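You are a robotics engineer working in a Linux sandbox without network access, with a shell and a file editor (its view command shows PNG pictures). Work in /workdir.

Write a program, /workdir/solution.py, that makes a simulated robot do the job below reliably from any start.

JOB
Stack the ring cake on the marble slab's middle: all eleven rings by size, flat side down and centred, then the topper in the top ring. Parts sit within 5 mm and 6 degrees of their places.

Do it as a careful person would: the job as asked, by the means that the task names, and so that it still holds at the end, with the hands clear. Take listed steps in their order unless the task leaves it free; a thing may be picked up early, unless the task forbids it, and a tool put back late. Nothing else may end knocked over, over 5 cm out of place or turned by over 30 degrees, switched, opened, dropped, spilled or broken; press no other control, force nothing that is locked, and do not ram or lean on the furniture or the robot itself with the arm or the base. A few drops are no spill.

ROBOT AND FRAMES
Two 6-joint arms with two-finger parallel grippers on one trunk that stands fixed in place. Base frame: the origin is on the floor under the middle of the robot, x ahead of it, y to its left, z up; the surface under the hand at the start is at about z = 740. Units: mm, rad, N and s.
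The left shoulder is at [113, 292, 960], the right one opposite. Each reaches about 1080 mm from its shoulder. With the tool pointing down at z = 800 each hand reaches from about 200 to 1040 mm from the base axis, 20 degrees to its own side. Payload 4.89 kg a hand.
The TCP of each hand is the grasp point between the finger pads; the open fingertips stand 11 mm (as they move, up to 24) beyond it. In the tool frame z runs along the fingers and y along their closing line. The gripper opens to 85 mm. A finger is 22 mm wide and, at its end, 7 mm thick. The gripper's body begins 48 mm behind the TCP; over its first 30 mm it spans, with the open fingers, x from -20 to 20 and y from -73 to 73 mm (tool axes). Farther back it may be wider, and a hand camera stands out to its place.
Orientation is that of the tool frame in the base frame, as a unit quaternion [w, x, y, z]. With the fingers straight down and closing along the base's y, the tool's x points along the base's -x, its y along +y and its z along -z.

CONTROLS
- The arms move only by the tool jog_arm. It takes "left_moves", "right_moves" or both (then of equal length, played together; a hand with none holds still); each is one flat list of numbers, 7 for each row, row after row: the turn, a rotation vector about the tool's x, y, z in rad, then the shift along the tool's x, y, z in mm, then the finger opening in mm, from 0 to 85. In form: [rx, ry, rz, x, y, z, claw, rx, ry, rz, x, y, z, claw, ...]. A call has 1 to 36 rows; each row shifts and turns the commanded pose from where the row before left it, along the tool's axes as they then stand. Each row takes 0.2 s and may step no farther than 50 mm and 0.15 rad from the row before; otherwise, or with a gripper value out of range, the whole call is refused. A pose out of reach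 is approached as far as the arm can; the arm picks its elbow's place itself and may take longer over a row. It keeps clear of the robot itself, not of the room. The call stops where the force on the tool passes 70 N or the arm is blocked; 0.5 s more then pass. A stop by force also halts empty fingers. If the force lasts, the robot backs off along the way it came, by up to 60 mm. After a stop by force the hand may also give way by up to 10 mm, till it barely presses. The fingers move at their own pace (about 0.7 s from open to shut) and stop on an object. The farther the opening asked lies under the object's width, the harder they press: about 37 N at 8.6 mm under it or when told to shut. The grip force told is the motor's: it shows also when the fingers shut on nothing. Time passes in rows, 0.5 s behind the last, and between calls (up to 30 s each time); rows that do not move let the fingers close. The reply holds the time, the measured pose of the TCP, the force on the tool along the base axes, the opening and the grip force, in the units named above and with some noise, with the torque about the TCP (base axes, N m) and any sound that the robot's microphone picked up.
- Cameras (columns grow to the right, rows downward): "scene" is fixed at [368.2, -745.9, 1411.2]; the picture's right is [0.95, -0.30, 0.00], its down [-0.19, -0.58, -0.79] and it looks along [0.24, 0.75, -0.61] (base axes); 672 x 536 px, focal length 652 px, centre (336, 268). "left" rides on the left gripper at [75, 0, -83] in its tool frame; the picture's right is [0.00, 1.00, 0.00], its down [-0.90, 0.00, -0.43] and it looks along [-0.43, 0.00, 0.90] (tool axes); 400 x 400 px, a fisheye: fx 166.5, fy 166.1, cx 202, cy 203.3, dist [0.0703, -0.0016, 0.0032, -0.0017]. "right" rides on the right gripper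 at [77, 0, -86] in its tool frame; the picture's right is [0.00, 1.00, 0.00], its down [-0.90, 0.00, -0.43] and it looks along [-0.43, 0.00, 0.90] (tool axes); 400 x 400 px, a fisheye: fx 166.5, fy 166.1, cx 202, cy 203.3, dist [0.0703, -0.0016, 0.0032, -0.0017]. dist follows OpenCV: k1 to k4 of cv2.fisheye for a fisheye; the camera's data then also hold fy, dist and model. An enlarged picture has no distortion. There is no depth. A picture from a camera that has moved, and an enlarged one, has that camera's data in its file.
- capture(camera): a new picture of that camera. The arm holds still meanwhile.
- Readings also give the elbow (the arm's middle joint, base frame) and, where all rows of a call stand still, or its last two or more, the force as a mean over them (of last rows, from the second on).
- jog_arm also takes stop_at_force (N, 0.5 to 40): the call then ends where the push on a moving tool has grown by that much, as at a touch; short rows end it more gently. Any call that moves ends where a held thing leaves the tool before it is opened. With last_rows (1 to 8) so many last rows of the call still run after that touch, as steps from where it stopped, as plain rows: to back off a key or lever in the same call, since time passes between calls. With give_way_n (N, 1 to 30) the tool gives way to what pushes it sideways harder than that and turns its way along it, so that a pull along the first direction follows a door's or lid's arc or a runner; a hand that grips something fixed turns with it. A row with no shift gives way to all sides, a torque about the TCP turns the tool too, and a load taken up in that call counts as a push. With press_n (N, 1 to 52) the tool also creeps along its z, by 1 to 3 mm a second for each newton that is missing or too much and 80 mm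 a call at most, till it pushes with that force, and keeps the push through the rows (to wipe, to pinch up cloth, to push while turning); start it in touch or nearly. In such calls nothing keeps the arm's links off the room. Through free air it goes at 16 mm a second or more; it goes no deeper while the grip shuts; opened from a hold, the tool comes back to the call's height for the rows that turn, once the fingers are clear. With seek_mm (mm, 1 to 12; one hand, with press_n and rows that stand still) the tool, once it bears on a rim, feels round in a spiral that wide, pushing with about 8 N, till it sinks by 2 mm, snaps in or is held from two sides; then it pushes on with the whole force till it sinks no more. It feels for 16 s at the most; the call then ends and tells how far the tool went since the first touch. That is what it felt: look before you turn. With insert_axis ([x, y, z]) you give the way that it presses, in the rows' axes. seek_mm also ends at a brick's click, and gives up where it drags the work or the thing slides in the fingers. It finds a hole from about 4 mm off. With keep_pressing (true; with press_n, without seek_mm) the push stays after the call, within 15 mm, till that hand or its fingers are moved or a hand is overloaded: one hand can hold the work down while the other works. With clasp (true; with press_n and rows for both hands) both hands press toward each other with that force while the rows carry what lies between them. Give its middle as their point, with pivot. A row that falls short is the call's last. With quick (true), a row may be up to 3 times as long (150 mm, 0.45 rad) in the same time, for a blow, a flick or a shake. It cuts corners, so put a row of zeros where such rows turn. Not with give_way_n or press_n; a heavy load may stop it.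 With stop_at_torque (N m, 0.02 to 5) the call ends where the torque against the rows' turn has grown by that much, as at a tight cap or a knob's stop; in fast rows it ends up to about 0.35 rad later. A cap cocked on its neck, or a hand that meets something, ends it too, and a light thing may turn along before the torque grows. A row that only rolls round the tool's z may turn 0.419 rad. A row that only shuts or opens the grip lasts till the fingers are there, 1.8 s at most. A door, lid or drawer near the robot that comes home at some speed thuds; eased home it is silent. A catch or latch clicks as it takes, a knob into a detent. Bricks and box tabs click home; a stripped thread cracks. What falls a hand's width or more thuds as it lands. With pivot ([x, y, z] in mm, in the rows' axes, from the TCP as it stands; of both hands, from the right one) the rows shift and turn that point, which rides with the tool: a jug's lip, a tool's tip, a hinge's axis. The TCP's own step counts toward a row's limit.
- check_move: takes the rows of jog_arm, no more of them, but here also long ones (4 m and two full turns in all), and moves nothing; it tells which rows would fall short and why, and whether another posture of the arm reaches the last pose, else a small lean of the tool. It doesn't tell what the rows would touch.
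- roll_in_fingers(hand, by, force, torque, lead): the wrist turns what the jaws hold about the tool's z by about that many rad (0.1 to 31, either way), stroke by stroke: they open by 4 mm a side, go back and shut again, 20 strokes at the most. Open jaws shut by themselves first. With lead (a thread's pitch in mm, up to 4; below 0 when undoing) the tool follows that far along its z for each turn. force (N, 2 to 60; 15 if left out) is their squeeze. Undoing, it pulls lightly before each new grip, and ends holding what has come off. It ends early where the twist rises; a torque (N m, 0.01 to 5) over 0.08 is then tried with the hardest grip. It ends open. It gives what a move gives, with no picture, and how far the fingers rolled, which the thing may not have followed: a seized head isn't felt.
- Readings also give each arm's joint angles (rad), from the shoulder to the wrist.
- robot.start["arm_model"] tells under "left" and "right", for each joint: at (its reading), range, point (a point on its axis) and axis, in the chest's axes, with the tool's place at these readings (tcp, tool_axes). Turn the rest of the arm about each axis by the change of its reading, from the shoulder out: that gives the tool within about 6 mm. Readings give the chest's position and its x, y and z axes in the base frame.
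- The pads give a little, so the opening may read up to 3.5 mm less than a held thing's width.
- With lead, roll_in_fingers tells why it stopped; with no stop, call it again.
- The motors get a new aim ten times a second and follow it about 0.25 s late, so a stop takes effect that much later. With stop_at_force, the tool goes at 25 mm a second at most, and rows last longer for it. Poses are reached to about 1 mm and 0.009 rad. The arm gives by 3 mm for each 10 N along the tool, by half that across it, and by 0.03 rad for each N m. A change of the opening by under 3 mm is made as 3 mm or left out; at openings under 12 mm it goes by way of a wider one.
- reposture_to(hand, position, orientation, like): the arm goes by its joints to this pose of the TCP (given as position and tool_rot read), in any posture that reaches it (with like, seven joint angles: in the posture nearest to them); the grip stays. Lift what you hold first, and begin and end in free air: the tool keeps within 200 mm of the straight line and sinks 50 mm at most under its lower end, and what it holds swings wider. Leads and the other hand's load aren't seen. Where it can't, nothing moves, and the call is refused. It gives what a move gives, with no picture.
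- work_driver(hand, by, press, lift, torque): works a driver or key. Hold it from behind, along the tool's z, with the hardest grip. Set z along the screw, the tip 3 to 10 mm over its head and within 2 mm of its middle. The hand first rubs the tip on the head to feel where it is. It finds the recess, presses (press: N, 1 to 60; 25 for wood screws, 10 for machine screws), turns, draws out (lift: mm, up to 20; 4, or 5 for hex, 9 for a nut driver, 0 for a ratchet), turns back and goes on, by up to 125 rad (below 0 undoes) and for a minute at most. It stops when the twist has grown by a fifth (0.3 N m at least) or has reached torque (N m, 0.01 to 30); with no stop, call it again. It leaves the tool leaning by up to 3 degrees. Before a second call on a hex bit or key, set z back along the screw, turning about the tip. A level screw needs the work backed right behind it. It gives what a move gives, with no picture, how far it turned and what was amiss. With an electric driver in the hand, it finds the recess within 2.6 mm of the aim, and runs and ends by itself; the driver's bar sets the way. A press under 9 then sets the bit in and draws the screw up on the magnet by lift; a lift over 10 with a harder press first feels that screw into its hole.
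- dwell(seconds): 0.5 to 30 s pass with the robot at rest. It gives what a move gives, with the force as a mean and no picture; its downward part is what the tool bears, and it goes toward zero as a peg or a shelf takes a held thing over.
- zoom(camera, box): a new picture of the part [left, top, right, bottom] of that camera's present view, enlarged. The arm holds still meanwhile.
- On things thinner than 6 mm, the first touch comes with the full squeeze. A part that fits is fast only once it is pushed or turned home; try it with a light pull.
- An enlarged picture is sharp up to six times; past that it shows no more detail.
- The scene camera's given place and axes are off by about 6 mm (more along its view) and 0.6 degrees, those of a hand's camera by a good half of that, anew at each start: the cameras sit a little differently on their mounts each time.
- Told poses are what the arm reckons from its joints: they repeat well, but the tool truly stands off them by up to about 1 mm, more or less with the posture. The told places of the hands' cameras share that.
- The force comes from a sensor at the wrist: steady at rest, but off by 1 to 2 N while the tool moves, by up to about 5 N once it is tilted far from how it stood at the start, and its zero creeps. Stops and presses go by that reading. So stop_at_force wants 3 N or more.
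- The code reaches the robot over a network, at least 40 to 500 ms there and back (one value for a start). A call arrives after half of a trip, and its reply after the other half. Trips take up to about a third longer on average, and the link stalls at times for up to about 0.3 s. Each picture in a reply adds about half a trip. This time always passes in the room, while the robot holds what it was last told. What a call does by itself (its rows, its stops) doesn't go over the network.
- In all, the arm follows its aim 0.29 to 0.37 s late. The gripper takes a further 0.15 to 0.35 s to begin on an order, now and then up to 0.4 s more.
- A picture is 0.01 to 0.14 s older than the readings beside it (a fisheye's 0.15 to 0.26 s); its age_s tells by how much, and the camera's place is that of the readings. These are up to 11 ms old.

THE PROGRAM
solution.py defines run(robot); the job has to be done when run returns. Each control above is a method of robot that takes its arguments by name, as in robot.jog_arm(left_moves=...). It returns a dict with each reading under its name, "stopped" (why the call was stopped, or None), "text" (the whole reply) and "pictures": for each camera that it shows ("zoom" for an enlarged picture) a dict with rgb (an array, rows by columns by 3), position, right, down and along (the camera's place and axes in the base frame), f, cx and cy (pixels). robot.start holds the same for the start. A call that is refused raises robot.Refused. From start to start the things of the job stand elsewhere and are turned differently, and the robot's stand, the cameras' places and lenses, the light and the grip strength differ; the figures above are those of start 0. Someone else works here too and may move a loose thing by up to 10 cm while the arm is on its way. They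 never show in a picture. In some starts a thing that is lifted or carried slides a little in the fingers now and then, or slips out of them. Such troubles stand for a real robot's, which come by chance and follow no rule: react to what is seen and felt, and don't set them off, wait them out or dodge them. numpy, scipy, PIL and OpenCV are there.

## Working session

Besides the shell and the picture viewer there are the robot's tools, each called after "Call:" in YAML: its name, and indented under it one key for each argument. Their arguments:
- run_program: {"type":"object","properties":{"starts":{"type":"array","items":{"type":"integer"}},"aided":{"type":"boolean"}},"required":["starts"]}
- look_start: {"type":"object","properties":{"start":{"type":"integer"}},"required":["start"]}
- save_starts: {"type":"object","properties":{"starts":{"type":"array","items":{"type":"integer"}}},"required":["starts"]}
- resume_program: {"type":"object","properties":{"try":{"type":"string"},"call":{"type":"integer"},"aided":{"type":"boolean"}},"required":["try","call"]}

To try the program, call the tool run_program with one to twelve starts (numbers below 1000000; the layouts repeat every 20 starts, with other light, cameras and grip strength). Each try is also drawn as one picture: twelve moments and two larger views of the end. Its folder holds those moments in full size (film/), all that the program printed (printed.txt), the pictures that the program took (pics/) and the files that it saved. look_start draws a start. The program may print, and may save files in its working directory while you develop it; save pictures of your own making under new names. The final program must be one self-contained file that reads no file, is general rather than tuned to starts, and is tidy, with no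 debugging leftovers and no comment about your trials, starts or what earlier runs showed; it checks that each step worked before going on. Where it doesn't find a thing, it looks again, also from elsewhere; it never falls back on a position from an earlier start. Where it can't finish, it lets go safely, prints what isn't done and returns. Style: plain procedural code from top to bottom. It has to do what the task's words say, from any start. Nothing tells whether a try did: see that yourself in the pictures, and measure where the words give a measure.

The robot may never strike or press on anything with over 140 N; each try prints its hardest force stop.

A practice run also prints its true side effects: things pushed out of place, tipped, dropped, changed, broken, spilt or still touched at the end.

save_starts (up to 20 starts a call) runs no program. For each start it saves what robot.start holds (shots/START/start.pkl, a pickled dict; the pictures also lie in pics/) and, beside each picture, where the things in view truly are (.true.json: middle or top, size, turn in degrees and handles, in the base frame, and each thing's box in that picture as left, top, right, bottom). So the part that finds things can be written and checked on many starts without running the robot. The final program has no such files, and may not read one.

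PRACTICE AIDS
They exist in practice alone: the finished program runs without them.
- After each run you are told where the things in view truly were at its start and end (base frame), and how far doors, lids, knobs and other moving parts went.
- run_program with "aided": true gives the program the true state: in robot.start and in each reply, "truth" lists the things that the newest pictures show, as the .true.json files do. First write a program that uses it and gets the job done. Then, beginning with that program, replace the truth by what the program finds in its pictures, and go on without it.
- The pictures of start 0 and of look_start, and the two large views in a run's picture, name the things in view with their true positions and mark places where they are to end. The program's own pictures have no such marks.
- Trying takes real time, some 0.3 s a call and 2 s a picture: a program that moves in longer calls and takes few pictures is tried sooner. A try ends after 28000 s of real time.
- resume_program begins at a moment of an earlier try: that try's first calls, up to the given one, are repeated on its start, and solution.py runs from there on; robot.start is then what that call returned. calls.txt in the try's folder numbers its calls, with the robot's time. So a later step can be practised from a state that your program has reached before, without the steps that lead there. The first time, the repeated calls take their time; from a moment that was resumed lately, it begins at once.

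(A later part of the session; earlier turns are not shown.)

```bash
cd /workdir; ls; cat mk.sh sm.sh lg.sh; wc -l src/*; cat src/a_head.py src/b_move.py
```

```text
__pycache__
base.py
dev.py
dv.py
lg.sh
lib.py
mk.sh
phase_data.pkl
pics
probe1.py
probe10.py
probe11.py
probe12.py
probe13.py
probe14.py
probe2.py
probe3.py
probe4.py
probe5.py
probe6.py
probe7.py
probe8.py
probe9.py
probe_common.py
runs
sheet.py
shots
sm.sh
solution.py
src
src_old1
src_old2
st.py
st9.py
start0
sv.py
t1.py
t10.py
t11.py
t12.py
t13.py
t14.py
t15.py
t16.py
t17.py
t18.py
t19.py
t2.py
t20.py
t21.py
t22.py
t23.py
t24.py
t25.py
t26.py
t27.py
t28.py
t3.py
t4.py
t5.py
t6.py
t7.py
t8.py
t9.py
vis.py
cd /workdir; cat src/[a-y]_*.py > sv.py; cat src/*_*.py > solution.py; python3 -m py_compile solution.py
for r in runs/$1_*; do r=${r#runs/}; printf "$r "; sh lg.sh $r | awk '/^==/{printf " %s:", $2} /inspect/{printf "i"} /^ last/{printf "P"} /PUT BACK/{printf "b"} /LOST/{printf "L"} /LEFT/{printf "l"} /nudged/{printf "n"} /^ seat/{printf "s"} /^ flat/{printf "f"} /^ over/{printf "o"} /INJECTED drop/{printf "*"} /INJECTED off/{printf "+"} /MOVE FAILED/{printf "!"} /GAVE/{printf " GAVEUP"}' | sed 's/iPofs\( \|$\)/.\1/g'; echo; done
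# lg.sh run [from-size [to-size]]
awk -v a="== $2" -v b="== $3" 'BEGIN{p=(a=="== ")} $0==a{p=1} $0==b{p=0} p' runs/$1/log.txt | grep -v "view_stack\|slab check\|droop\|settle\|  floor\|lifted None\|find_slab" | sed 's/stopped in row \([0-9]*\) ([a-z]* hand): the force on the tool changed.*went/TOUCH\1/; s/stopped in row \([0-9]*\) ([a-z]* hand): the held thing left the tool; the commanded pose is now the measured one/LEFT\1/; s/size \[[^]]*\]//; s/expected.*//; s/  */ /g' | cut -c1-125
   38 src/a_head.py
   91 src/b_move.py
  284 src/c_see.py
  430 src/d_job.py
   82 src/z_dev.py
  925 total
"""Stack the ring cake on the middle of the marble slab, then set the topper in the top ring."""
import cv2
import numpy as np
from scipy.optimize import least_squares
from scipy.spatial.transform import Rotation

# Sizes and heights in mm. A ring is named by its outer diameter.
RINGS = (150, 140, 130, 120, 110, 100, 90, 80, 70, 60, 50)
TOPPER = 36
WALL = 16.0
RING_HEIGHT = 16.0
TOPPER_HEIGHT = 43.0
PEG = 12.0
SHEET_FLOOR = 744.0
SLAB_TOP = 758.0
SLAB_RADIUS = 90.0

# An outline is (heights, radii, side): side is 1 for an outer face and -1 for a hole.
SLAB_OUTLINE = (np.array([-16.0, -1.0]), np.array([SLAB_RADIUS, SLAB_RADIUS]), 1)

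SIDE = {"left": 1.0, "right": -1.0}
UP = np.array([0.0, 0.0, 1.0])
LEVEL = np.eye(3)
FINGER_HALF_WIDTH = 11.0
FINGER_THICKNESS = 7.0
CAMERA_IN_TOOL = np.array([76.0, 0.0, -85.0])
HAND_CORNERS = np.array([[102, 0, -80], [70, 0, -80], [-58, 0, -80], [0, 73, -48], [0, -73, -48],
                         [0, 50, 11], [0, -50, 11], [0, 0, 24]])
PIXEL_BELOW_CAMERA = (202, 129)
LIFT = 35.0

readings = {}  # the newest value of each reading
aims = {}      # per hand: the commanded position, axes and opening
mounts = {}    # per hand: shift and turn of its camera against the told mount
slabs = {}     # per hand: the middle of the slab's top as that arm reckons it
surveys = {}   # per hand: its newest wide view of the table
stacked = {}   # per part on the stack, from the bottom up: how far it sits off its place
loaded = set()  # the hands that carry a part

# ---------------------------------------------------------------- moving

def turn(vector):
    return Rotation.from_rotvec(vector).as_matrix()


def pointing_down(yaw=0.0):
    return turn(yaw * UP) @ np.diag([-1.0, 1.0, -1.0])


def measured_pose(hand):
    w, x, y, z = readings[hand + "_tool_rot"]
    position = np.array(readings[hand + "_position"], float)
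    return position, Rotation.from_quat([x, y, z, w]).as_matrix()


def tip_reach(opening):
    """How far the fingertips stand beyond the TCP at this opening."""
    return float(np.interp(opening, [0, 16, 30, 40, 50, 60, 70, 85],
                           [24.2, 24.1, 23.3, 22.2, 20.7, 18.6, 16.0, 10.6]))


def leg(position=None, axes=None, opening=None, step=40.0):
    """One straight piece of a move; what is left out stays as it is."""
    return position, axes, opening, step


def pause(rows):
    return [leg()] * rows


def move(robot, hand, legs, **options):
    """Run the legs in as few calls as possible. Returns why the arm stopped, or None."""
    position, axes, opening = aims[hand]
    rows = []
    for goal, goal_axes, goal_opening, step in legs:
        goal = position if goal is None else np.array(goal, float)
        goal_axes = axes if goal_axes is None else goal_axes
        opening = opening if goal_opening is None else goal_opening
        spin = Rotation.from_matrix(axes.T @ goal_axes).as_rotvec()
        count = int(np.ceil(max(1, np.linalg.norm(goal - position) / step - 1e-6,
                                np.linalg.norm(spin) / 0.14)))
        for _ in range(count):
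            shift = axes.T @ (goal - position) / count
            rows.append([float(v) for v in (*(spin / count), *shift, opening)])
            axes = axes @ turn(spin / count)
        position, axes = goal, goal_axes
    for first in range(0, len(rows), 36):
        batch = rows[first:first + 36]
        readings.update(robot.jog_arm(**{hand + "_moves": sum(batch, [])}, **options))
        if readings["stopped"]:
            aims[hand] = (*measured_pose(hand), batch[-1][6])
            return readings["stopped"]
    aims[hand] = (position, axes, opening)
    if np.linalg.norm(measured_pose(hand)[0] - position) > 5:
        aims[hand] = (*measured_pose(hand), opening)
        return "the pose was not reached"
    return None


def stack_top():
    return SLAB_TOP + RING_HEIGHT * len(stacked) + (15 if TOPPER in stacked else 0)


def way_to(hand, goal, axes, opening=None):
    """Legs that take an empty hand to the goal over the top of the stack."""
    start = aims[hand][0]
    height = max(stack_top() + 70, min(start[2], goal[2]))
    return [leg([*start[:2], max(start[2], height)]),
            leg([*goal[:2], max(goal[2], height)], axes, opening),
            leg(goal)]


def park(robot, hand):
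    goal = np.array([450, SIDE[hand] * 380, max(1000, stack_top() + 70)])
    if np.linalg.norm(aims[hand][0] - goal) > 50:
        move(robot, hand, way_to(hand, goal, pointing_down()))


def make_room(robot, hand):
    park(robot, "left" if hand == "right" else "right")


def stack_clearance(hand, position, axes):
    """How far the fingers, the knuckles and the camera of a hand stay from the stack."""
    points = position + HAND_CORNERS @ axes.T
    above_slab = np.maximum(points[:, 2] - SLAB_TOP, 0)
    sideways = np.linalg.norm(points[:, :2] - slabs[hand][:2], axis=1) - (80 - above_slab * 5 / 16)
    return np.min(np.maximum(sideways, points[:, 2] - stack_top()))
```

```bash
cd /workdir; cat src/c_see.py
```

```text
# ---------------------------------------------------------------- seeing

def view_of(picture, hand):
    """A picture with the colour measures that tell cake and chocolate from the rest."""
    view = dict(picture, hand=hand)
    rgb = cv2.GaussianBlur(np.asarray(picture["rgb"], np.float32), (0, 0), 0.7)
    red, green, blue = cv2.split(rgb)
    total = red + green + blue + 30
    view["warm"] = (red - blue) / total
    view["pale"] = -view["warm"]
    view["amber"] = (red - blue) / 255
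    view["cocoa"] = 2 * (red - 2 * green + blue) / total
    view["light"] = np.log(total)
    return view


def snap(robot, hand, half=None):
    """A view from the hand's camera: the whole fisheye, or enlarged around the point below."""
    if half is None:
        return view_of(robot.capture(camera=hand)["pictures"][hand], hand)
    u, v = PIXEL_BELOW_CAMERA
    reply = robot.zoom(camera=hand, box=[u - half, v - half, u + half, v + half])
    return view_of(reply["pictures"]["zoom"], hand)


def look_at(robot, hand, spot, distance, half=None, yaw=0.0, aside=0.0, back=0.0):
    """View a spot from this far above, leaning to the hand's own side or back to the robot."""
    tip = turn([-SIDE[hand] * aside, -back, 0])
    axes = tip @ pointing_down(yaw)
    goal = spot + distance * tip @ UP - axes @ CAMERA_IN_TOOL
    while stacked and stack_clearance(hand, goal, axes) < 40:
        goal = goal + 10 * tip @ UP
    move(robot, hand, way_to(hand, goal, axes, None if hand in loaded else 85) + pause(3))
    return snap(robot, hand, half)


def look_aslant(robot, hand, spot, distance):
    return [look_at(robot, hand, spot, distance, 80, aside=0.5),
            look_at(robot, hand, spot, distance, 80, aside=-0.1, back=0.5)]


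def camera_pose(view, mount=None):
    mount = mounts[view["hand"]] if mount is None else mount
    axes = np.stack([view["right"], view["down"], view["along"]], 1)
    return np.asarray(view["position"], float) + axes @ mount[:3], axes @ turn(mount[3:])


def sample(view, measure, points):
    """A colour measure at points given in the camera's frame; NaN outside the picture."""
    x, y, z = np.moveaxis(points, -1, 0)
    if view.get("dist") is not None:
        radius = np.hypot(x, y) + 1e-9
        angle = np.arctan2(radius, z)
        bent = angle * np.polyval([*view["dist"][::-1], 1], angle ** 2)
        scale = np.where(angle < 1.3, bent / radius, 1e3)
    else:
        scale = 1 / np.maximum(z, 1e-3)
    u = view["cx"] - 0.5 + view["f"] * scale * x
    v = view["cy"] - 0.5 + (view.get("fy") or view["f"]) * scale * y
    return cv2.remap(view[measure], u.astype(np.float32), v.astype(np.float32),
                     cv2.INTER_LINEAR, borderValue=float("nan"))


def circles(view, measure, height, rims, least_step):
    """The best places, as (score, x, y), for concentric rims (radius, side) at this height.

    The score is the share of the rims across which the measure falls toward their side.
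    """
    cell = 1.5
    eye, axes = camera_pose(view)
    steps = np.arange(-200, 201) * cell
    x, y = np.meshgrid(eye[0] + steps, eye[1] + steps)
    plan = sample(view, measure, (np.dstack([x, y, np.full_like(x, height)]) - eye) @ axes)
    plan = cv2.GaussianBlur(plan, (0, 0), 1.0)
    slope = np.nan_to_num(np.gradient(plan)[::-1])
    slope /= np.maximum(cv2.dilate(np.hypot(*slope), np.ones((7, 7))), least_step / 5)
    span = int(max(radius for radius, _ in rims) / cell) + 4
    offset = np.array(np.meshgrid(*[np.arange(-span, span + 1) * cell] * 2))
    distance = np.hypot(*offset) + 1e-6
    kernel = np.zeros_like(offset)
    for radius, side in rims:
        band = np.exp(-0.5 * ((distance - radius) / 1.2) ** 2)
        kernel -= side * band / band.sum() * offset / distance / len(rims)
    score = sum(cv2.filter2D(s.astype(np.float32), -1, k.astype(np.float32),
                             borderType=cv2.BORDER_CONSTANT) for s, k in zip(slope, kernel))
    found = []
    for _ in range(4):
        best = np.unravel_index(score.argmax(), score.shape)
        found.append((float(score[best]), x[best], y[best]))
        score[np.hypot(x - x[best], y - y[best]) < 20] = -1
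    return found


def outlines(size):
    """The outlines of a part, with heights counted from its foot."""
    if size == TOPPER:
        return [(np.array([13.0, 18.0, 24.0]), np.array([17.0, 18.0, 16.5]), 1)]
    heights, inset = np.array([0.0, 6.0, 12.0, 16.0]), np.array([0.0, 0.4, 1.5, 3.5])
    return [(heights, size / 2 - inset, 1), (heights, size / 2 - WALL + inset, -1)]


def candidates(view, size, heights):
    """The best (score, foot) of this part in a view, if it lies at one of these heights."""
    if size == TOPPER:
        measure, middle, rims = "cocoa", 18, [(TOPPER / 2, 1)]
    else:
        measure, middle, rims = "warm", 8, [(size / 2, 1), (size / 2 - WALL, -1)]
    found = [(score, np.array([x, y, height])) for height in heights
             for score, x, y in circles(view, measure, height + middle, rims, 0.1) if score > 0.15]
    return best_apart(found)[:4]


def best_apart(items):
    """Items (score, place, ...) by falling score, without those close to a better one."""
    kept = []
    for item in sorted(items, key=lambda item: -item[0]):
        if all(np.linalg.norm((item[1] - other[1])[:2]) > 15 for other in kept):
            kept.append(item)
    return kept


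def trace(view, measure, origin, frame, outline, reach, least_step, mount=None, shoulders=False):
    """Rays, in the camera's frame, to the strongest edge near an outline on each of 120 spokes.

    With shoulders, only those spokes are used on which the ray slants away from the face, so
    that neither the icing nor a ring below makes the edge. Their number is returned too.
    """
    eye, axes = camera_pose(view, mount)
    local_eye = np.linalg.solve(frame, eye - origin)
    angles = np.arange(120) * 2 * np.pi / 120
    spokes = np.stack([np.cos(angles), np.sin(angles), 0 * angles], 1)
    heights, radii, side = outline
    gain = local_eye[2] / (local_eye[2] - heights)
    centres = local_eye[:2] * (1 - gain[:, None])
    along = spokes[:, :2] @ centres.T
    cuts = along + np.sqrt(np.maximum(along ** 2 - (centres ** 2).sum(1) + (radii * gain) ** 2, 0))
    expected = side * np.max(side * cuts, 1)
    slant = side * (expected - spokes @ local_eye) / local_eye[2]
    used = slant > (-np.inf if not shoulders else 0.3 if side > 0 else 0.07)

    def rays_at(offsets):
        points = spokes[:, None] * (expected[:, None] + side * offsets)[..., None]
        return (points @ frame.T + origin - eye) @ axes

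    pitch, width = 0.25, 6
    offsets = np.arange(-reach - 1.5, reach + 1.6, pitch)
    sums = np.pad(np.cumsum(sample(view, measure, rays_at(offsets)), 1), ((0, 0), (1, 0)))
    drop = (2 * sums[:, width:-width] - sums[:, :-2 * width] - sums[:, 2 * width:]) / width
    in_view = np.isfinite(drop).all(1)
    drop = np.nan_to_num(drop)
    best = drop.argmax(1)
    inside = (best > 0) & (best < drop.shape[1] - 1)
    best = np.clip(best, 1, drop.shape[1] - 2)
    before, peak, after = (drop[np.arange(120), best + k] for k in (-1, 0, 1))
    fine = np.clip(0.5 * (before - after) / np.minimum(before - 2 * peak + after, -1e-9), -1, 1)
    rays = rays_at((offsets[0] + (best + fine + width - 0.5) * pitch)[:, None])[:, 0]
    return rays[used & in_view & inside & (peak > least_step)], used.sum()


def misses(view, rays, origin, frame, outline, mount=None):
    """By how many mm each ray passes clear of an outline."""
    eye, axes = camera_pose(view, mount)
    to_local = np.linalg.inv(frame)
    eye, rays = to_local @ (eye - origin), rays @ (to_local @ axes).T
    heights, radii, side = outline
    run_out = (heights - eye[2]) / rays[:, 2:]
    distance = np.hypot(eye[0] + run_out * rays[:, :1], eye[1] + run_out * rays[:, 1:2])
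    return np.min(side * (distance - radii), 1)


def fit(views, measure, shape, guess, slack, reaches, least_step, shoulders=False):
    """Fit shape(values) -> (origin, frame, outlines, mount) to the edges in the views.

    Each value may stray from its guess by about its slack. Returns the values and the share of
    the outlines that the edges bear out.
    """
    guess, slack = np.array(guess, float), np.array(slack, float)
    values = guess

    def errors(trial):
        origin, frame, lines, mount = shape(trial)
        return np.concatenate([misses(view, rays, origin, frame, lines[k], mount)
                               for view, k, rays, _ in edges])

    def softened(trial, scale):
        miss = errors(trial)
        miss = np.sign(miss) * scale * np.sqrt(np.log1p((miss / scale) ** 2))
        return np.concatenate([miss, (trial - guess) / slack])

    for reach in reaches:
        origin, frame, lines, mount = shape(values)
        edges = [(view, k, *trace(view, measure, origin, frame, line, reach, least_step, mount,
                                  shoulders))
                 for view in views for k, line in enumerate(lines)]
        values = least_squares(softened, values, args=(max(0.6, reach / 6),), x_scale=slack,
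                               max_nfev=40).x
    return values, np.sum(np.abs(errors(values)) < 1.5) / max(sum(edge[3] for edge in edges), 1)


def fit_slab(view, guess, reaches=(8, 3, 2.5)):
    def shape(values):
        return np.array([*values, guess[2]]), LEVEL, [SLAB_OUTLINE], None
    values, share = fit([view], "pale", shape, guess[:2], [30, 30], reaches, 0.015)
    return np.array([*values, guess[2]]), share


def fit_part(views, size, foot, frame=LEVEL, reaches=(9, 6, 3, 2), rise=0.01, lean=1e-4, wider=5):
    """A part's foot and frame, how much wider it looks, and the share of it seen.

    Its height, tilt and width may stray from the guess by about rise, lean and wider.
    """
    def shape(values):
        lines = [(heights, radii + values[5] / 2 + side * values[6], side)
                 for heights, radii, side in outlines(size)]
        return foot + values[:3], turn([*values[3:5], 0]) @ frame, lines, None
    values, share = fit(views, "cocoa" if size == TOPPER else "warm", shape, np.zeros(7),
                        [30, 30, rise, lean, lean, wider, 2], reaches, 0.03)
    return *shape(values)[:2], values[5], share


def oval(along, across):
    """The stretch of a ring that is slightly out of round."""
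    return np.array([[1 + along, across, 0], [across, 1 - along, 0], [0, 0, 1]])


def fit_pose(views, size, foot, frame, freedom=1.0):
    """A ring's foot and frame from its shoulders, how much wider it looks, and the share seen."""
    def shape(values):
        lines = [(heights, radii + values[5] / 2, side) for heights, radii, side in outlines(size)]
        return foot + values[:3], turn([*values[3:5], 0]) @ frame @ oval(*values[6:]), lines, None
    slack = [*(freedom * np.array([30, 30, 20, 0.2, 0.2, 5])), 0.003, 0.003]
    values, share = fit(views, "amber", shape, np.zeros(8), slack,
                        (8, 5, 3, 2) if freedom == 1 else (3, 2), 0.04, shoulders=True)
    return foot + values[:3], turn([*values[3:5], 0]) @ frame, values[5], share


def fit_hole(view, size, guess):
    """The foot of the stack's top ring from its hole, how much wider that looks, and the share seen."""
    heights, radii, side = outlines(size)[1]

    def shape(values):
        lines = [(heights, radii + values[2], side)]
        return np.array([*values[:2], guess[2]]), oval(*values[3:]), lines, None
    values, share = fit([view], "amber", shape, [*guess[:2], 1, 0, 0], [30, 30, 2, 0.003, 0.003],
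                        (min(14, radii[0] - 2), 6, 3, 2), 0.05)
    return np.array([*values[:2], guess[2]]), 2 * (values[2] - 1), share


def lobe_angle(view, size, foot, frame):
    """A ring's wall has eight faint lobes. Returns the angle of one in the ring's frame."""
    eye, axes = camera_pose(view)
    local_eye, wave = frame.T @ (eye - foot), 0
    for outline in outlines(size):
        rays, _ = trace(view, "amber", foot, frame, outline, 3, 0.03)
        bulge = outline[2] * misses(view, rays, foot, frame, outline)
        rays = rays @ axes.T @ frame
        x, y, _ = (local_eye - rays * local_eye[2] / rays[:, 2:]).T
        phases = np.outer(np.arctan2(y, x), [0, 1, 2, 3, 4, 8])
        terms = np.hstack([np.cos(phases), np.sin(phases)])
        weights = np.ones(len(rays))
        for _ in range(4):
            parts = np.linalg.lstsq(terms * weights[:, None], bulge * weights, rcond=1e-3)[0]
            weights = 1 / np.hypot(1, (bulge - terms @ parts) / 0.25)
        wave += parts[5] + 1j * parts[11]
    return np.angle(wave) / 8


def fit_droop(view, size, held):
    """How a pinched ring hangs askew, in rad about the tool's x and y, and the share seen."""
    position, axes = measured_pose(view["hand"])
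    half_height = RING_HEIGHT / 2 * UP

    def shape(values):
        droop, roll, slide, squash, blur = values
        frame = turn([droop, roll, 0]) @ np.diag([1, squash, -1])
        foot = [slide, 0, held[2]] - half_height + frame @ ([0, held[1], 0] - half_height)
        lines = [(h, radii + side * blur, side) for h, radii, side in outlines(size)]
        return position + axes @ foot, axes @ frame, lines, None
    fits = [fit([view], "warm", shape, [np.sign(held[1]) * droop, 0, 0, 0.8, 0],
                [0.2, 0.05, 1.5, 0.1, 0.5], (12, 8, 4, 2.5), 0.03) for droop in (0.0, 0.25)]
    values, share = max(fits, key=lambda result: result[1])
    log('  droop', [('%.2f %.2f %.1f %.2f %.1f' % tuple(v), '%.2f' % sh) for v, sh in fits])
    return values[:2], share
```

```bash
cd /workdir; cat src/d_job.py
```

```text
# ---------------------------------------------------------------- finding things

def find_slab(robot, hand):
    """Look for the slab from several places. Returns the middle of its top, or None."""
    for x, y in ((600, 0), (750, 0), (450, 0), (600, 200), (600, -200)):
        view = look_at(robot, hand, np.array([x, y, stack_top()]), 220 if stacked else 320)
        score, x, y = circles(view, "pale", SLAB_TOP, [(SLAB_RADIUS, 1)], 0.05)[0]
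        log('  find_slab', score, x, y)
        if score > 0.42:
            return np.array([x, y, SLAB_TOP])
    return None


def calibrate(robot, hand):
    """Find the slab, and from three views of its edge how the camera sits on the hand."""
    make_room(robot, hand)
    for _ in range(3):
        middle = find_slab(robot, hand)
        if middle is None:
            continue
        views = [look_at(robot, hand, middle, distance, half, yaw)
                 for distance, half, yaw in ((200, 95, 1.3), (320, 75, 0.0), (200, 95, -1.3))]

        def shape(values):
            return np.array([*values[6:], SLAB_TOP]), LEVEL, [SLAB_OUTLINE], values[:6]
        values, share = fit(views, "pale", shape, [0] * 6 + [*middle[:2]],
                            [8] * 3 + [0.012] * 3 + [30] * 2, (25, 10, 4, 2.5), 0.015)
        log(hand, 'calib', values[:3], 1000 * values[3:6], 'share', share, err('marble', values[6:]))
        if share > 0.85:
            mounts[hand], slabs[hand] = values[:6], np.array([*values[6:], SLAB_TOP])
            return True
    return False


def view_stack(robot, hand):
    """Look straight down on the slab and note anew where it is. Returns the view, or None."""
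    middle = slabs[hand]
    for _ in range(3):
        view = look_at(robot, hand, middle, 370 + (stack_top() - SLAB_TOP) / 4, 55)
        seen, share = fit_slab(view, middle)
        log('  view_stack', seen - slabs[hand], share, err('marble', seen))
        if share > 0.4 and np.linalg.norm(seen - middle) < 8:
            shift = seen - slabs[hand]
            for each in SIDE if np.linalg.norm(shift) > 4 else [hand]:
                slabs[each] = slabs[each] + shift
            return view
        middle = find_slab(robot, hand)
        if middle is None:
            return None
    return None


def seat_for(hand, size):
    """Where the foot of the next part belongs."""
    seat = slabs[hand] + RING_HEIGHT * len(stacked) * UP
    return seat + stacked[RINGS[-1]] - PEG * UP if size == TOPPER else seat


def tilt_of(frame):
    return np.arccos(min(frame[2, 2], 1.0))


def hand_for(spot):
    return "left" if spot[1] > slabs["left"][1] else "right"


def is_stack_top(view, foot):
    """Whether the view shows the stack's top ring in the direction of this foot."""
    eye, top = camera_pose(view)[0], slabs[view["hand"]] + RING_HEIGHT * (len(stacked) - 0.5) * UP
    sight = foot + RING_HEIGHT / 2 * UP - eye
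    return bool(stacked) and np.linalg.norm(eye + sight * (top[2] - eye[2]) / sight[2] - top) < 10


def sightings(views, size, may_lie_high=True):
    """The feet and frames in which the views seem to show this part, the likeliest first."""
    found = []
    raised = [*(SHEET_FLOOR + np.array([12, 24, 40])), stack_top()] if may_lie_high else []
    for view in views:
        for score, spot in candidates(view, size, [SHEET_FLOOR]) + candidates(view, size, raised):
            doubt = min(spot[2] - SHEET_FLOOR, 30) / 150
            if size == TOPPER:
                found.append((score - doubt, spot, LEVEL))
                continue
            foot, frame, wider, share = fit_part([view], size, spot, lean=0.1)
            if share > 0.3 and abs(wider) < 7 and not is_stack_top(view, foot):
                found.append((share - abs(wider) / 20 - doubt, foot, frame))
    return [item[1:] for item in best_apart(found)]


def survey(robot, hand, spot):
    make_room(robot, hand)
    surveys[hand] = look_at(robot, hand, np.array([*spot[:2], SLAB_TOP]), 320)


def inspect(robot, size, spot):
    """Measure a loose part in three views. Returns the upright view, its foot and frame, or None."""
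    hand = hand_for(spot)
    make_room(robot, hand)
    for _ in range(2):
        view = look_at(robot, hand, spot, 216, 80)
        poses = sightings([view], size)
        if not poses:
            log('  inspect: nothing at', spot)
            return None
        aimed, spot = spot, poses[0][0]
        if np.linalg.norm((spot - aimed)[:2]) < 20:
            break
    views = [view] + look_aslant(robot, hand, spot, 216)
    if size == TOPPER:
        fits = [fit_part(views, size, foot, rise=20) for foot, _ in poses[:2]]
    else:
        fits = [fit_pose(views, size, foot, frame) for foot, frame in poses[:2]]
    foot, frame, wider, share = max(fits, key=lambda result: result[3] - abs(result[2]) / 20)
    log('  inspect', size, hand, foot, 'tilt %.1f wider %.1f share %.2f' % (np.degrees(tilt_of(frame)), wider, share), err3(size, foot, frame))
    if share < 0.6 or abs(wider) > 4.5:
        return None
    if tilt_of(frame) * size / 2 < 2.5 and abs(foot[2] - SHEET_FLOOR) < 2.5:
        foot, frame = np.array([*foot[:2], SHEET_FLOOR]), LEVEL
    return view, foot, frame


def inspect_seat(robot, hand, size):
    """Measure a part on top of the stack. Returns the upright view, its foot and frame, or None."""
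    view = view_stack(robot, hand)
    if view is None:
        return None
    seat = seat_for(hand, size)
    if size == TOPPER:
        plan, _, wider, share = fit_part([view], size, seat)
    else:
        plan, wider, share = fit_hole(view, size, seat)
    log('  flat', plan - seat, 'wider %.1f share %.2f' % (wider, share), off(size))
    if share < 0.5 or wider > 3 and size != TOPPER:
        return None
    views = look_aslant(robot, hand, seat, 240)
    if size == TOPPER:
        foot, frame, wider, share = fit_part(views, size, plan, rise=10)
        lies_flat = abs(foot[2] - seat[2]) < 5
    else:
        foot, frame, wider, share = fit_pose(views, size, plan, LEVEL)
        level_share = fit_pose(views, size, plan, LEVEL, freedom=0.005)[3]
        log('  level share', level_share)
        lies_flat = (level_share > share - 0.15
                     or tilt_of(frame) * size / 2 < 3.5 and abs(foot[2] - seat[2]) < 4)
    log('  seat', foot - seat, 'tilt %.1f wider %.1f share %.2f' % (np.degrees(tilt_of(frame)), wider, share))
    if share < 0.6:
        return None
    if lies_flat:
        return view, np.array([*plan[:2], seat[2]]), LEVEL
    return (view, foot, frame) if abs(wider) < 4.5 else None


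def locate(robot, size, last_seen):
    """Find a loose part: where it was seen last, then by looking around anew."""
    if last_seen is None:
        last_seen = next((foot for foot, _ in sightings(surveys.values(), size, False)), None)
    found = None if last_seen is None else inspect(robot, size, last_seen)
    if found:
        return found
    hands = sorted(SIDE, key=lambda hand: last_seen is not None and hand != hand_for(last_seen))
    for ahead, aside in ((0, 170), (40, 300), (-150, 150), (120, 100), (100, 420)):
        for hand in hands:
            survey(robot, hand, slabs[hand][:2] + (ahead, SIDE[hand] * aside))
            for foot, _ in sightings([surveys[hand]], size)[:2]:
                found = inspect(robot, size, foot)
                if found:
                    return found
    return None


# ---------------------------------------------------------------- gripping

def grips_for(size):
    """The grips for a part, the gentlest first. The last one has a finger outside the part.

    A grip gives how far from the part's axis the TCP goes and three openings: clear of the
    part, nearly touching it, and holding it.
    """
    if size == TOPPER:
        return [dict(kind="around", offset=0.0, clear=50.0, near=44.0, tight=34.0)]
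    around = dict(kind="around", offset=0.0, clear=size + 14.0, near=size + 6.0, tight=0.8 * size + 5)
    if size < 70:
        return [around]
    hole = np.sqrt((size / 2 - WALL) ** 2 - FINGER_HALF_WIDTH ** 2)
    span, wall = 2 * (hole - FINGER_THICKNESS), size / 2 - hole
    spread = dict(kind="spread", offset=0.0, clear=span - 13, near=span - 4, tight=span + 8)
    pinch = dict(kind="pinch", offset=hole + wall / 2, clear=wall + 9, near=wall + 3,
                 tight=12.0 if size > 100 else 12.5)
    if spread["tight"] > 85:
        return [pinch]
    return [spread] * 6 + [pinch if size > 70 else around]


def axes_along(direction):
    """Fingers down and closing along this direction, with the camera on the robot's side."""
    return pointing_down(np.arctan2(direction[1], direction[0]) % np.pi - np.pi / 2)


def free_direction(view, size, foot, frame, grip, tried):
    """The untried direction from the part's axis in which fingers and hand have the most room.

    A pinch holds best on a lobe of the wall or midway between two.
    """
    hand, offset, opening = view["hand"], grip["offset"], grip["clear"]
    angles = np.radians(np.arange(0, 360, 5))
    if grip["kind"] == "pinch":
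        angles = lobe_angle(view, size, foot, frame) + np.radians(np.arange(0, 360, 22.5) - 1)
    outward = np.stack([np.cos(angles), np.sin(angles), 0 * angles], 1)
    across = np.cross(UP, outward)
    depth, side = (grid.ravel() for grid in np.meshgrid(np.arange(0, 27, 2), np.arange(-18, 19, 3)))
    weight = np.tile(np.where((depth < 17) & (np.abs(side) < 14), 1.0, 0.3), 2)
    if grip["kind"] == "spread":
        depth = depth / 2
    along = np.concatenate([offset + opening / 2 + depth, offset - opening / 2 - depth])
    points = along[:, None] * outward[:, None] + np.tile(side, 2)[:, None] * across[:, None]
    eye, axes = camera_pose(view)
    clutter = 0
    for measure, scale in (("warm", 0.1), ("light", 1.0)):
        seen = sample(view, measure, (foot + points @ frame.T - eye) @ axes)
        clutter += np.nan_to_num(np.minimum(np.abs(seen - np.nanmedian(seen)) / scale, 1), nan=0.3)
    cost = clutter @ weight / weight.sum()
    cost += 0.02 * SIDE[hand] * outward[:, 1] if offset else 0.05 * np.abs(outward[:, 0])
    for direction in tried:
        if offset:
            cost += 0.2 * (outward @ direction < 0.5) + 0.1 * (outward @ direction > np.cos(0.13))
        else:
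            cost += np.abs(outward @ direction) > np.cos(0.13)
    if stacked:
        cost += [3 * (stack_clearance(hand, foot + frame @ (offset * direction + 20 * UP),
                                      frame @ axes_along(direction)) < 12) for direction in outward]
    return outward[cost.argmin()]


def let_go(robot, hand, grip, position):
    """Lower the hand gently toward this position, open it and draw it up."""
    up = -aims[hand][1][:, 2]
    st = move(robot, hand, [leg(position + 7 * up, step=5), leg(position, step=2), leg()], stop_at_force=5)
    log('  down', st, aims[hand][0] - position, readings[hand + '_ft_force'], wf(hand))
    move(robot, hand, [leg(opening=grip["clear"]), leg(), leg(aims[hand][0] + 50 * up, step=12)])
    loaded.discard(hand)


def settle(robot, hand):
    """Wait until the fingers press steadily."""
    for _ in range(8):
        before = readings[hand + "_gripper_width"]
        readings.update(robot.dwell(seconds=1.0))
        log('  settle', wf(hand))
        if (abs(readings[hand + "_gripper_width"] - before) < 0.5
                and readings[hand + "_finger_force"] > 0.6):
            return


def pick(robot, hand, size, foot, frame, grip, outward):
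    """Take a part up. Returns where its foot then lies in the tool's frame, or None."""
    axes, up = frame @ axes_along(outward), frame @ UP
    spot = foot + grip["offset"] * frame @ outward
    clear, near, tight = grip["clear"], grip["near"], grip["tight"]

    def tips_at(height, opening):
        return spot + (height + tip_reach(opening)) * up

    height = TOPPER_HEIGHT if size == TOPPER else RING_HEIGHT
    if move(robot, hand, way_to(hand, tips_at(height + 12, clear), axes, clear) + pause(3)):
        return None
    lies_low = foot[2] < SHEET_FLOOR + 3 and tilt_of(frame) < 0.05
    seen, _, wider, share = fit_part([snap(robot, hand, tag='last')], size, foot, frame, (6, 3, 2))
    log('  last', grip['kind'], 'dir %.0f' % np.degrees(np.arctan2(outward[1], outward[0])), phase(size, outward), seen - foot, 'wider %.1f share %.2f' % (wider, share), err(size, seen))
    if lies_low and (share < 0.3 or np.linalg.norm(seen - foot) > 4):
        return None
    move(robot, hand, [leg(tips_at(height + 3, clear))])
    level = 11.0 if size == TOPPER else -5.0 if lies_low else 0.5 if grip["kind"] == "spread" else 2.5
    touched = move(robot, hand, [leg(tips_at(level, clear), step=2), leg()], stop_at_force=4)
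    reached = (aims[hand][0] - tips_at(0, clear)) @ up
    log('  floor', touched is not None, reached)
    if touched and reached > max(level, 0) + 3:
        return None
    floor = reached if touched and lies_low else 0.0
    level = reached + 0.4 if touched else max(level, 0.4)
    position = tips_at(level, min(near, tight))
    legs = [leg(tips_at(level, min(clear, tight))), leg(opening=near)]
    if grip["kind"] == "spread":
        legs += [leg(position), leg()]
    legs += [leg(opening=tight)]
    if grip["kind"] == "around":
        move(robot, hand, legs)
        settle(robot, hand)
        legs = []
    stopped = move(robot, hand, legs + [leg(position + 4 * up), leg(position + LIFT * up, step=10)] + pause(3))
    log('  lifted', stopped, wf(hand))
    return None if stopped else axes.T @ (foot + floor * up - position)


def is_held(view, size, grip, held):
    """Whether the part hangs in the fingers as it should."""
    hand = view["hand"]
    if grip["kind"] == "pinch":
        return (readings[hand + "_finger_force"] > 1
                and np.linalg.norm(fit_droop(view, size, held)[0]) < 0.14)
    position, axes = measured_pose(hand)
    foot = position + axes @ held
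    seen, frame, _, share = fit_part([view], size, foot, axes @ pointing_down(), (4, 3, 2), 2, 0.05, 1)
    log('  is_held', axes.T @ (seen - foot), 'share', share)
    return share > 0.35 or grip["kind"] == "around" and readings[hand + "_finger_force"] > 0.6


# ---------------------------------------------------------------- stacking

def carry(robot, hand, size, grip, held):
    """Bring a held part over its seat. Returns the hand's position that seats it, or None."""
    for _ in range(3):
        position, axes, _ = aims[hand]
        axes = axes_along(axes[:, 1])
        if grip["kind"] == "pinch":
            axes = axes @ turn([-np.sign(held[1]) * 0.045, 0, 0])
        goal = seat_for(hand, size) - axes @ (held * (1, 0, 1)) - axes_along(axes[:, 1])[:, 1] * held[1] + INJECT(size)
        above = goal + 30 * UP
        back = (position - above) * (1, 1, 0)
        beside = above + back * min(1, (SLAB_RADIUS + size / 2) / max(np.linalg.norm(back), 1))
        clear = max(position[2], SHEET_FLOOR + 45 + held[2])
        CARRYING(grip)
        stopped = move(robot, hand, [leg([*position[:2], clear], axes, step=15),
                                     leg([*beside[:2], max(clear, above[2])], step=25),
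                                     leg(above, step=20)] + pause(3))
        view = snap(robot, hand, tag='over')
        log('  over', stopped, wf(hand), inhand(hand, size), off(size))
        if stopped or grip["kind"] == "pinch" and readings[hand + "_finger_force"] < 0.6:
            return None
        if grip["kind"] == "pinch": fit_droop(view, size, held)
        seen, share = fit_slab(view, slabs[hand], (5, 3, 2.5))
        log('  slab check', seen - slabs[hand], share)
        if share > 0.2 and np.linalg.norm(seen - slabs[hand]) < 4:
            return goal
        if view_stack(robot, hand) is None:
            return None
    return None


def nudge(robot, hand, size, foot, seat, give):
    """Slide the top ring onto its seat with the pad of one finger, which sinks in by give."""
    grip = grips_for(size)[-1]
    opening = grip["clear"]
    foot = np.array([*foot[:2], seat[2]])
    outward = (foot - seat) / np.linalg.norm(foot - seat)
    level = (4 + tip_reach(opening)) * UP
    start = foot + grip["offset"] * outward + level
    end = seat + ((size - opening) / 2 - give) * outward + level
    move(robot, hand, way_to(hand, start + 20 * UP, axes_along(outward), opening) + pause(1))
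    if not move(robot, hand, [leg(start, step=4)], stop_at_force=4):
        move(robot, hand, [leg(end, step=2), leg(), leg(end + 3 * outward)])
    log('  nudged', readings['stopped'], readings[hand + '_ft_force'])
    move(robot, hand, [leg(aims[hand][0] + 40 * UP, step=12)])


def transfer(robot, size, found, grip, tried):
    """Take a part from where it was found to its seat. Returns whether it left its place."""
    view, foot, frame = found
    hand = view["hand"]
    tried.append(free_direction(view, size, foot, frame, grip, tried))
    held = pick(robot, hand, size, foot, frame, grip, tried[-1])
    if held is None:
        move(robot, hand, [leg(opening=grip["clear"])])
        return False
    loaded.add(hand)
    view = snap(robot, hand, tag='held')
    log('  held', inhand(hand, size), 'expected', held)
    if not is_held(view, size, grip, held):
        log('  PUT BACK')
        let_go(robot, hand, grip, aims[hand][0] + (LIFT - 1.5) * aims[hand][1][:, 2])
        return False
    goal = carry(robot, hand, size, grip, held)
    if goal is None:
        log('  LOST')
        move(robot, hand, [leg(opening=grip["clear"])])
        loaded.discard(hand)
    else:
        let_go(robot, hand, grip, goal + 1.5 * UP)
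    return True


def add_part(robot, size):
    """Put one part on the stack, trying again whenever a step fails. Returns whether it sits."""
    grips, tried, last_seen, hand, nudges = grips_for(size), [], None, None, 0
    give = 0.025 * size
    for _ in range(16):
        found = inspect_seat(robot, hand, size) if hand else None
        if found:
            _, foot, frame = found
            seat = seat_for(hand, size)
            miss = np.linalg.norm((foot - seat)[:2])
            lies_flat = frame is LEVEL and foot[2] == seat[2]
            if lies_flat and miss < (2.5 if nudges < 4 and size != TOPPER else 4):
                stacked[size] = (foot - seat) * (1, 1, 0)
                return True
            if lies_flat and size != TOPPER and miss < 20:
                if nudges:
                    give += np.clip((foot - seat) @ pushed, -2, 2)
                pushed = (foot - seat) / miss
                nudge(robot, hand, size, foot, seat, give)
                nudges += 1
                continue
        else:
            found = locate(robot, size, last_seen)
            if not found:
                return False
        last_seen = found[1]
        moved = transfer(robot, size, found, grips[len(tried) % len(grips)], tried)
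        hand = found[0]["hand"] if moved or last_seen[2] > SLAB_TOP - 3 else None
        if moved:
            tried.clear()
    return False


def run(robot):
    readings.update(robot.start)
    for hand in SIDE:
        aims[hand] = (*measured_pose(hand), 85.0)
        mounts[hand] = np.zeros(6)
    for hand in ("right", "left"):
        if not calibrate(robot, hand):
            return
        survey(robot, hand, slabs[hand][:2] + (40, SIDE[hand] * 290))
    for size in RINGS + (TOPPER,):
        log('==', size)
        if not add_part(robot, size):
            log('GAVE UP', size)
            break
    for hand in SIDE:
        park(robot, hand)
```

```bash
cd /workdir; cat src/z_dev.py; cat dv.py
```

```text
# ================================================================ development only
import pickle
np.set_printoptions(precision=1, suppress=True, linewidth=200)
LOG = open('log.txt', 'w'); TRUTH = {}; SHOTS = []
def log(*a): print(*[('%.2f' % v if isinstance(v, float) else v) for v in a], file=LOG, flush=True)
def learn(reply):
    for t in reply.get('truth', []):
        if t['name'] == 'cake ring': TRUTH[int(np.ceil(max(t['size'][:2]) / 10 - 0.15) * 10)] = t
        elif t['name'].startswith('choc'): TRUTH[TOPPER] = t
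        else: TRUTH[t['name'].split()[0]] = t
def err(size, foot):
    return 'err %s' % (foot[:2] - TRUTH[size]['centre'][:2]) if size in TRUTH else ''
def phase(size, u):
    return 'ph %.0f' % ((np.degrees(np.arctan2(u[1], u[0])) - TRUTH[size]['yaw'] + 11.25) % 22.5 - 11.25) if size in TRUTH else ''
def wf(h): return 'w%s F%s' % (readings[h + '_gripper_width'], readings[h + '_finger_force'])
def inhand(h, size):
    if size not in TRUTH: return ''
    t = TRUTH[size]; p, R, _ = aims[h]
    return 'true %s tilt %s size %s' % (R.T @ (t['centre'] - p), t['tilt'], t['size'])
def off(size):
    if size not in TRUTH: return ''
    t = TRUTH[size]
    return 'off %s z %s tilt %s' % (np.subtract(t['centre'][:2], TRUTH['marble']['centre'][:2]), t['foot_top_z'], t['tilt'])
class Spy:
    def __init__(self, robot): self.robot = robot
    def __getattr__(self, name):
        thing = getattr(self.robot, name)
        if name not in ('capture', 'zoom'): return thing
        def call(**kw):
            reply = thing(**kw); learn(reply); return reply
        return call
_snap = snap
def snap(robot, hand, half=None, tag=''):
    import inspect as I
    view = _snap(robot, hand, half)
    SHOTS.append(dict(tag=tag or '/'.join(f.function for f in I.stack()[1:3]), hand=hand, pic={k: v for k, v in view.items() if k not in ('warm', 'pale', 'cocoa', 'light', 'amber')},
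                      aim=aims[hand], pose=measured_pose(hand), mount=mounts[hand], slab=slabs.get(hand), stacked=dict(stacked), truth=dict(TRUTH),
                      w=readings[hand + '_gripper_width'], F=readings[hand + '_finger_force']))
    return view
_run = run
def run(robot):
    learn(robot.start)
    try: _run(Spy(robot))
    finally:
        log('clock', readings['clock'], 'pictures', len(SHOTS))
        pickle.dump(SHOTS, open('shots.pkl', 'wb'))
RNG = np.random.default_rng(1)
def INJECT(size): return np.zeros(3)
def err3(size, foot, frame):
    if size not in TRUTH: return ''
    t = TRUTH[size]; h = TOPPER_HEIGHT if size == TOPPER else RING_HEIGHT
    return 'err %s tt %s' % (foot + frame @ UP * h / 2 - t['centre'], t['tilt'])
DROP = dict(p=0.0, grip=None)
def CARRYING(grip):
    if RNG.random() < DROP['p']: DROP['grip'] = grip
def spy_jog(self, **kw):
    grip, DROP['grip'] = DROP['grip'], None
    if grip:
        key = [k for k in kw if k.endswith('_moves')][0]; rows = np.array(kw[key]).reshape(-1, 7)
        k = RNG.integers(0, len(rows) - 4); log('  INJECTED drop at row', k, 'of', len(rows))
        rows[k:k + 4, 6] = grip['near']; kw[key] = [float(v) for v in rows.ravel()]
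    return self.robot.jog_arm(**kw)
Spy.jog_arm = spy_jog
_move = move
def move(robot, hand, legs, **options):
    st = _move(robot, hand, legs, **options)
    if st and 'as much as was asked' not in st and 'left the tool' not in st:
        import inspect as I
        log('  MOVE FAILED in', I.stack()[1].function, st[:150], aims[hand][0], readings['text'][:300].replace('\n', ' '))
    return st
OFF = dict(p=0.0)
def INJECT(size):
    if size == TOPPER or RNG.random() >= OFF['p']: return np.zeros(3)
    a, r = RNG.uniform(0, 6.3), RNG.uniform(3, 8); log('  INJECTED offset', r * np.array([np.cos(a), np.sin(a)]))
    return r * np.array([np.cos(a), np.sin(a), 0])
_run2 = run
def run(robot):
    global RNG
    RNG = np.random.default_rng(int(abs(sum(robot.start['left_position']) * 10)))
    _run2(robot)
import pickle,numpy as np,cv2
import sv
from sv import *
np.set_printoptions(precision=1,suppress=True,linewidth=200)
def shots(d): return pickle.load(open(f'runs/{d}/shots.pkl','rb'))
def use(s):
    mounts[s['hand']]=s['mount']; aims[s['hand']]=s['aim']; slabs[s['hand']]=s['slab']; stacked.clear(); stacked.update(dict.fromkeys(s['stacked'],np.zeros(3))); readings[s['hand']+'_position']=s['pose'][0]; readings[s['hand']+'_tool_rot']=np.roll(Rotation.from_matrix(s['pose'][1]).as_quat(),1)
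    return view_of(s['pic'],s['hand'])
def tile(ims,cols,cell=400,out='pics/a.png',labels=None):
    rows=(len(ims)+cols-1)//cols; W=np.zeros((rows*cell,cols*cell,3),np.uint8)
    for i,im in enumerate(ims):
        im=cv2.resize(np.ascontiguousarray(im),(cell,cell),interpolation=cv2.INTER_CUBIC)
        if labels: cv2.putText(im,str(labels[i]),(4,14),0,0.45,(0,255,0),1)
        W[i//cols*cell:(i//cols+1)*cell,i%cols*cell:(i%cols+1)*cell]=im
    cv2.imwrite(out,W[...,::-1])
def project(v, P):
    eye, ax = camera_pose(v); c = (np.asarray(P, float) - eye) @ ax
    return ray_px(v, c)
def ray_px(v, c):
    x, y, z = c.T
    if v.get('dist') is not None:
        r = np.hypot(x, y) + 1e-9; a = np.arctan2(r, z); s = a * np.polyval([*v['dist'][::-1], 1], a ** 2) / r
    else: s = 1 / z
    return np.stack([v['cx'] - .5 + v['f'] * s * x, v['cy'] - .5 + (v.get('fy') or v['f']) * s * y], 1)
def big(v, k=1): return cv2.resize(np.ascontiguousarray(v['rgb']), None, fx=k, fy=k, interpolation=cv2.INTER_CUBIC)
def dots(im, px, col, k=1, r=1):
    for p in px: cv2.circle(im, tuple(int(round(c * 16)) for c in (p + .5) * k - .5), r * 16, col, -1, cv2.LINE_AA, 4)
def circ(foot, frame, r, h, n=60):
    a = np.arange(n) * 2 * np.pi / n
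    return foot + np.stack([r * np.cos(a), r * np.sin(a), h + 0 * a], 1) @ frame.T
def tfoot(s, d):
    t = s['truth'][d]; return np.array([*t['centre'][:2], t['foot_top_z'][0]], float)
```

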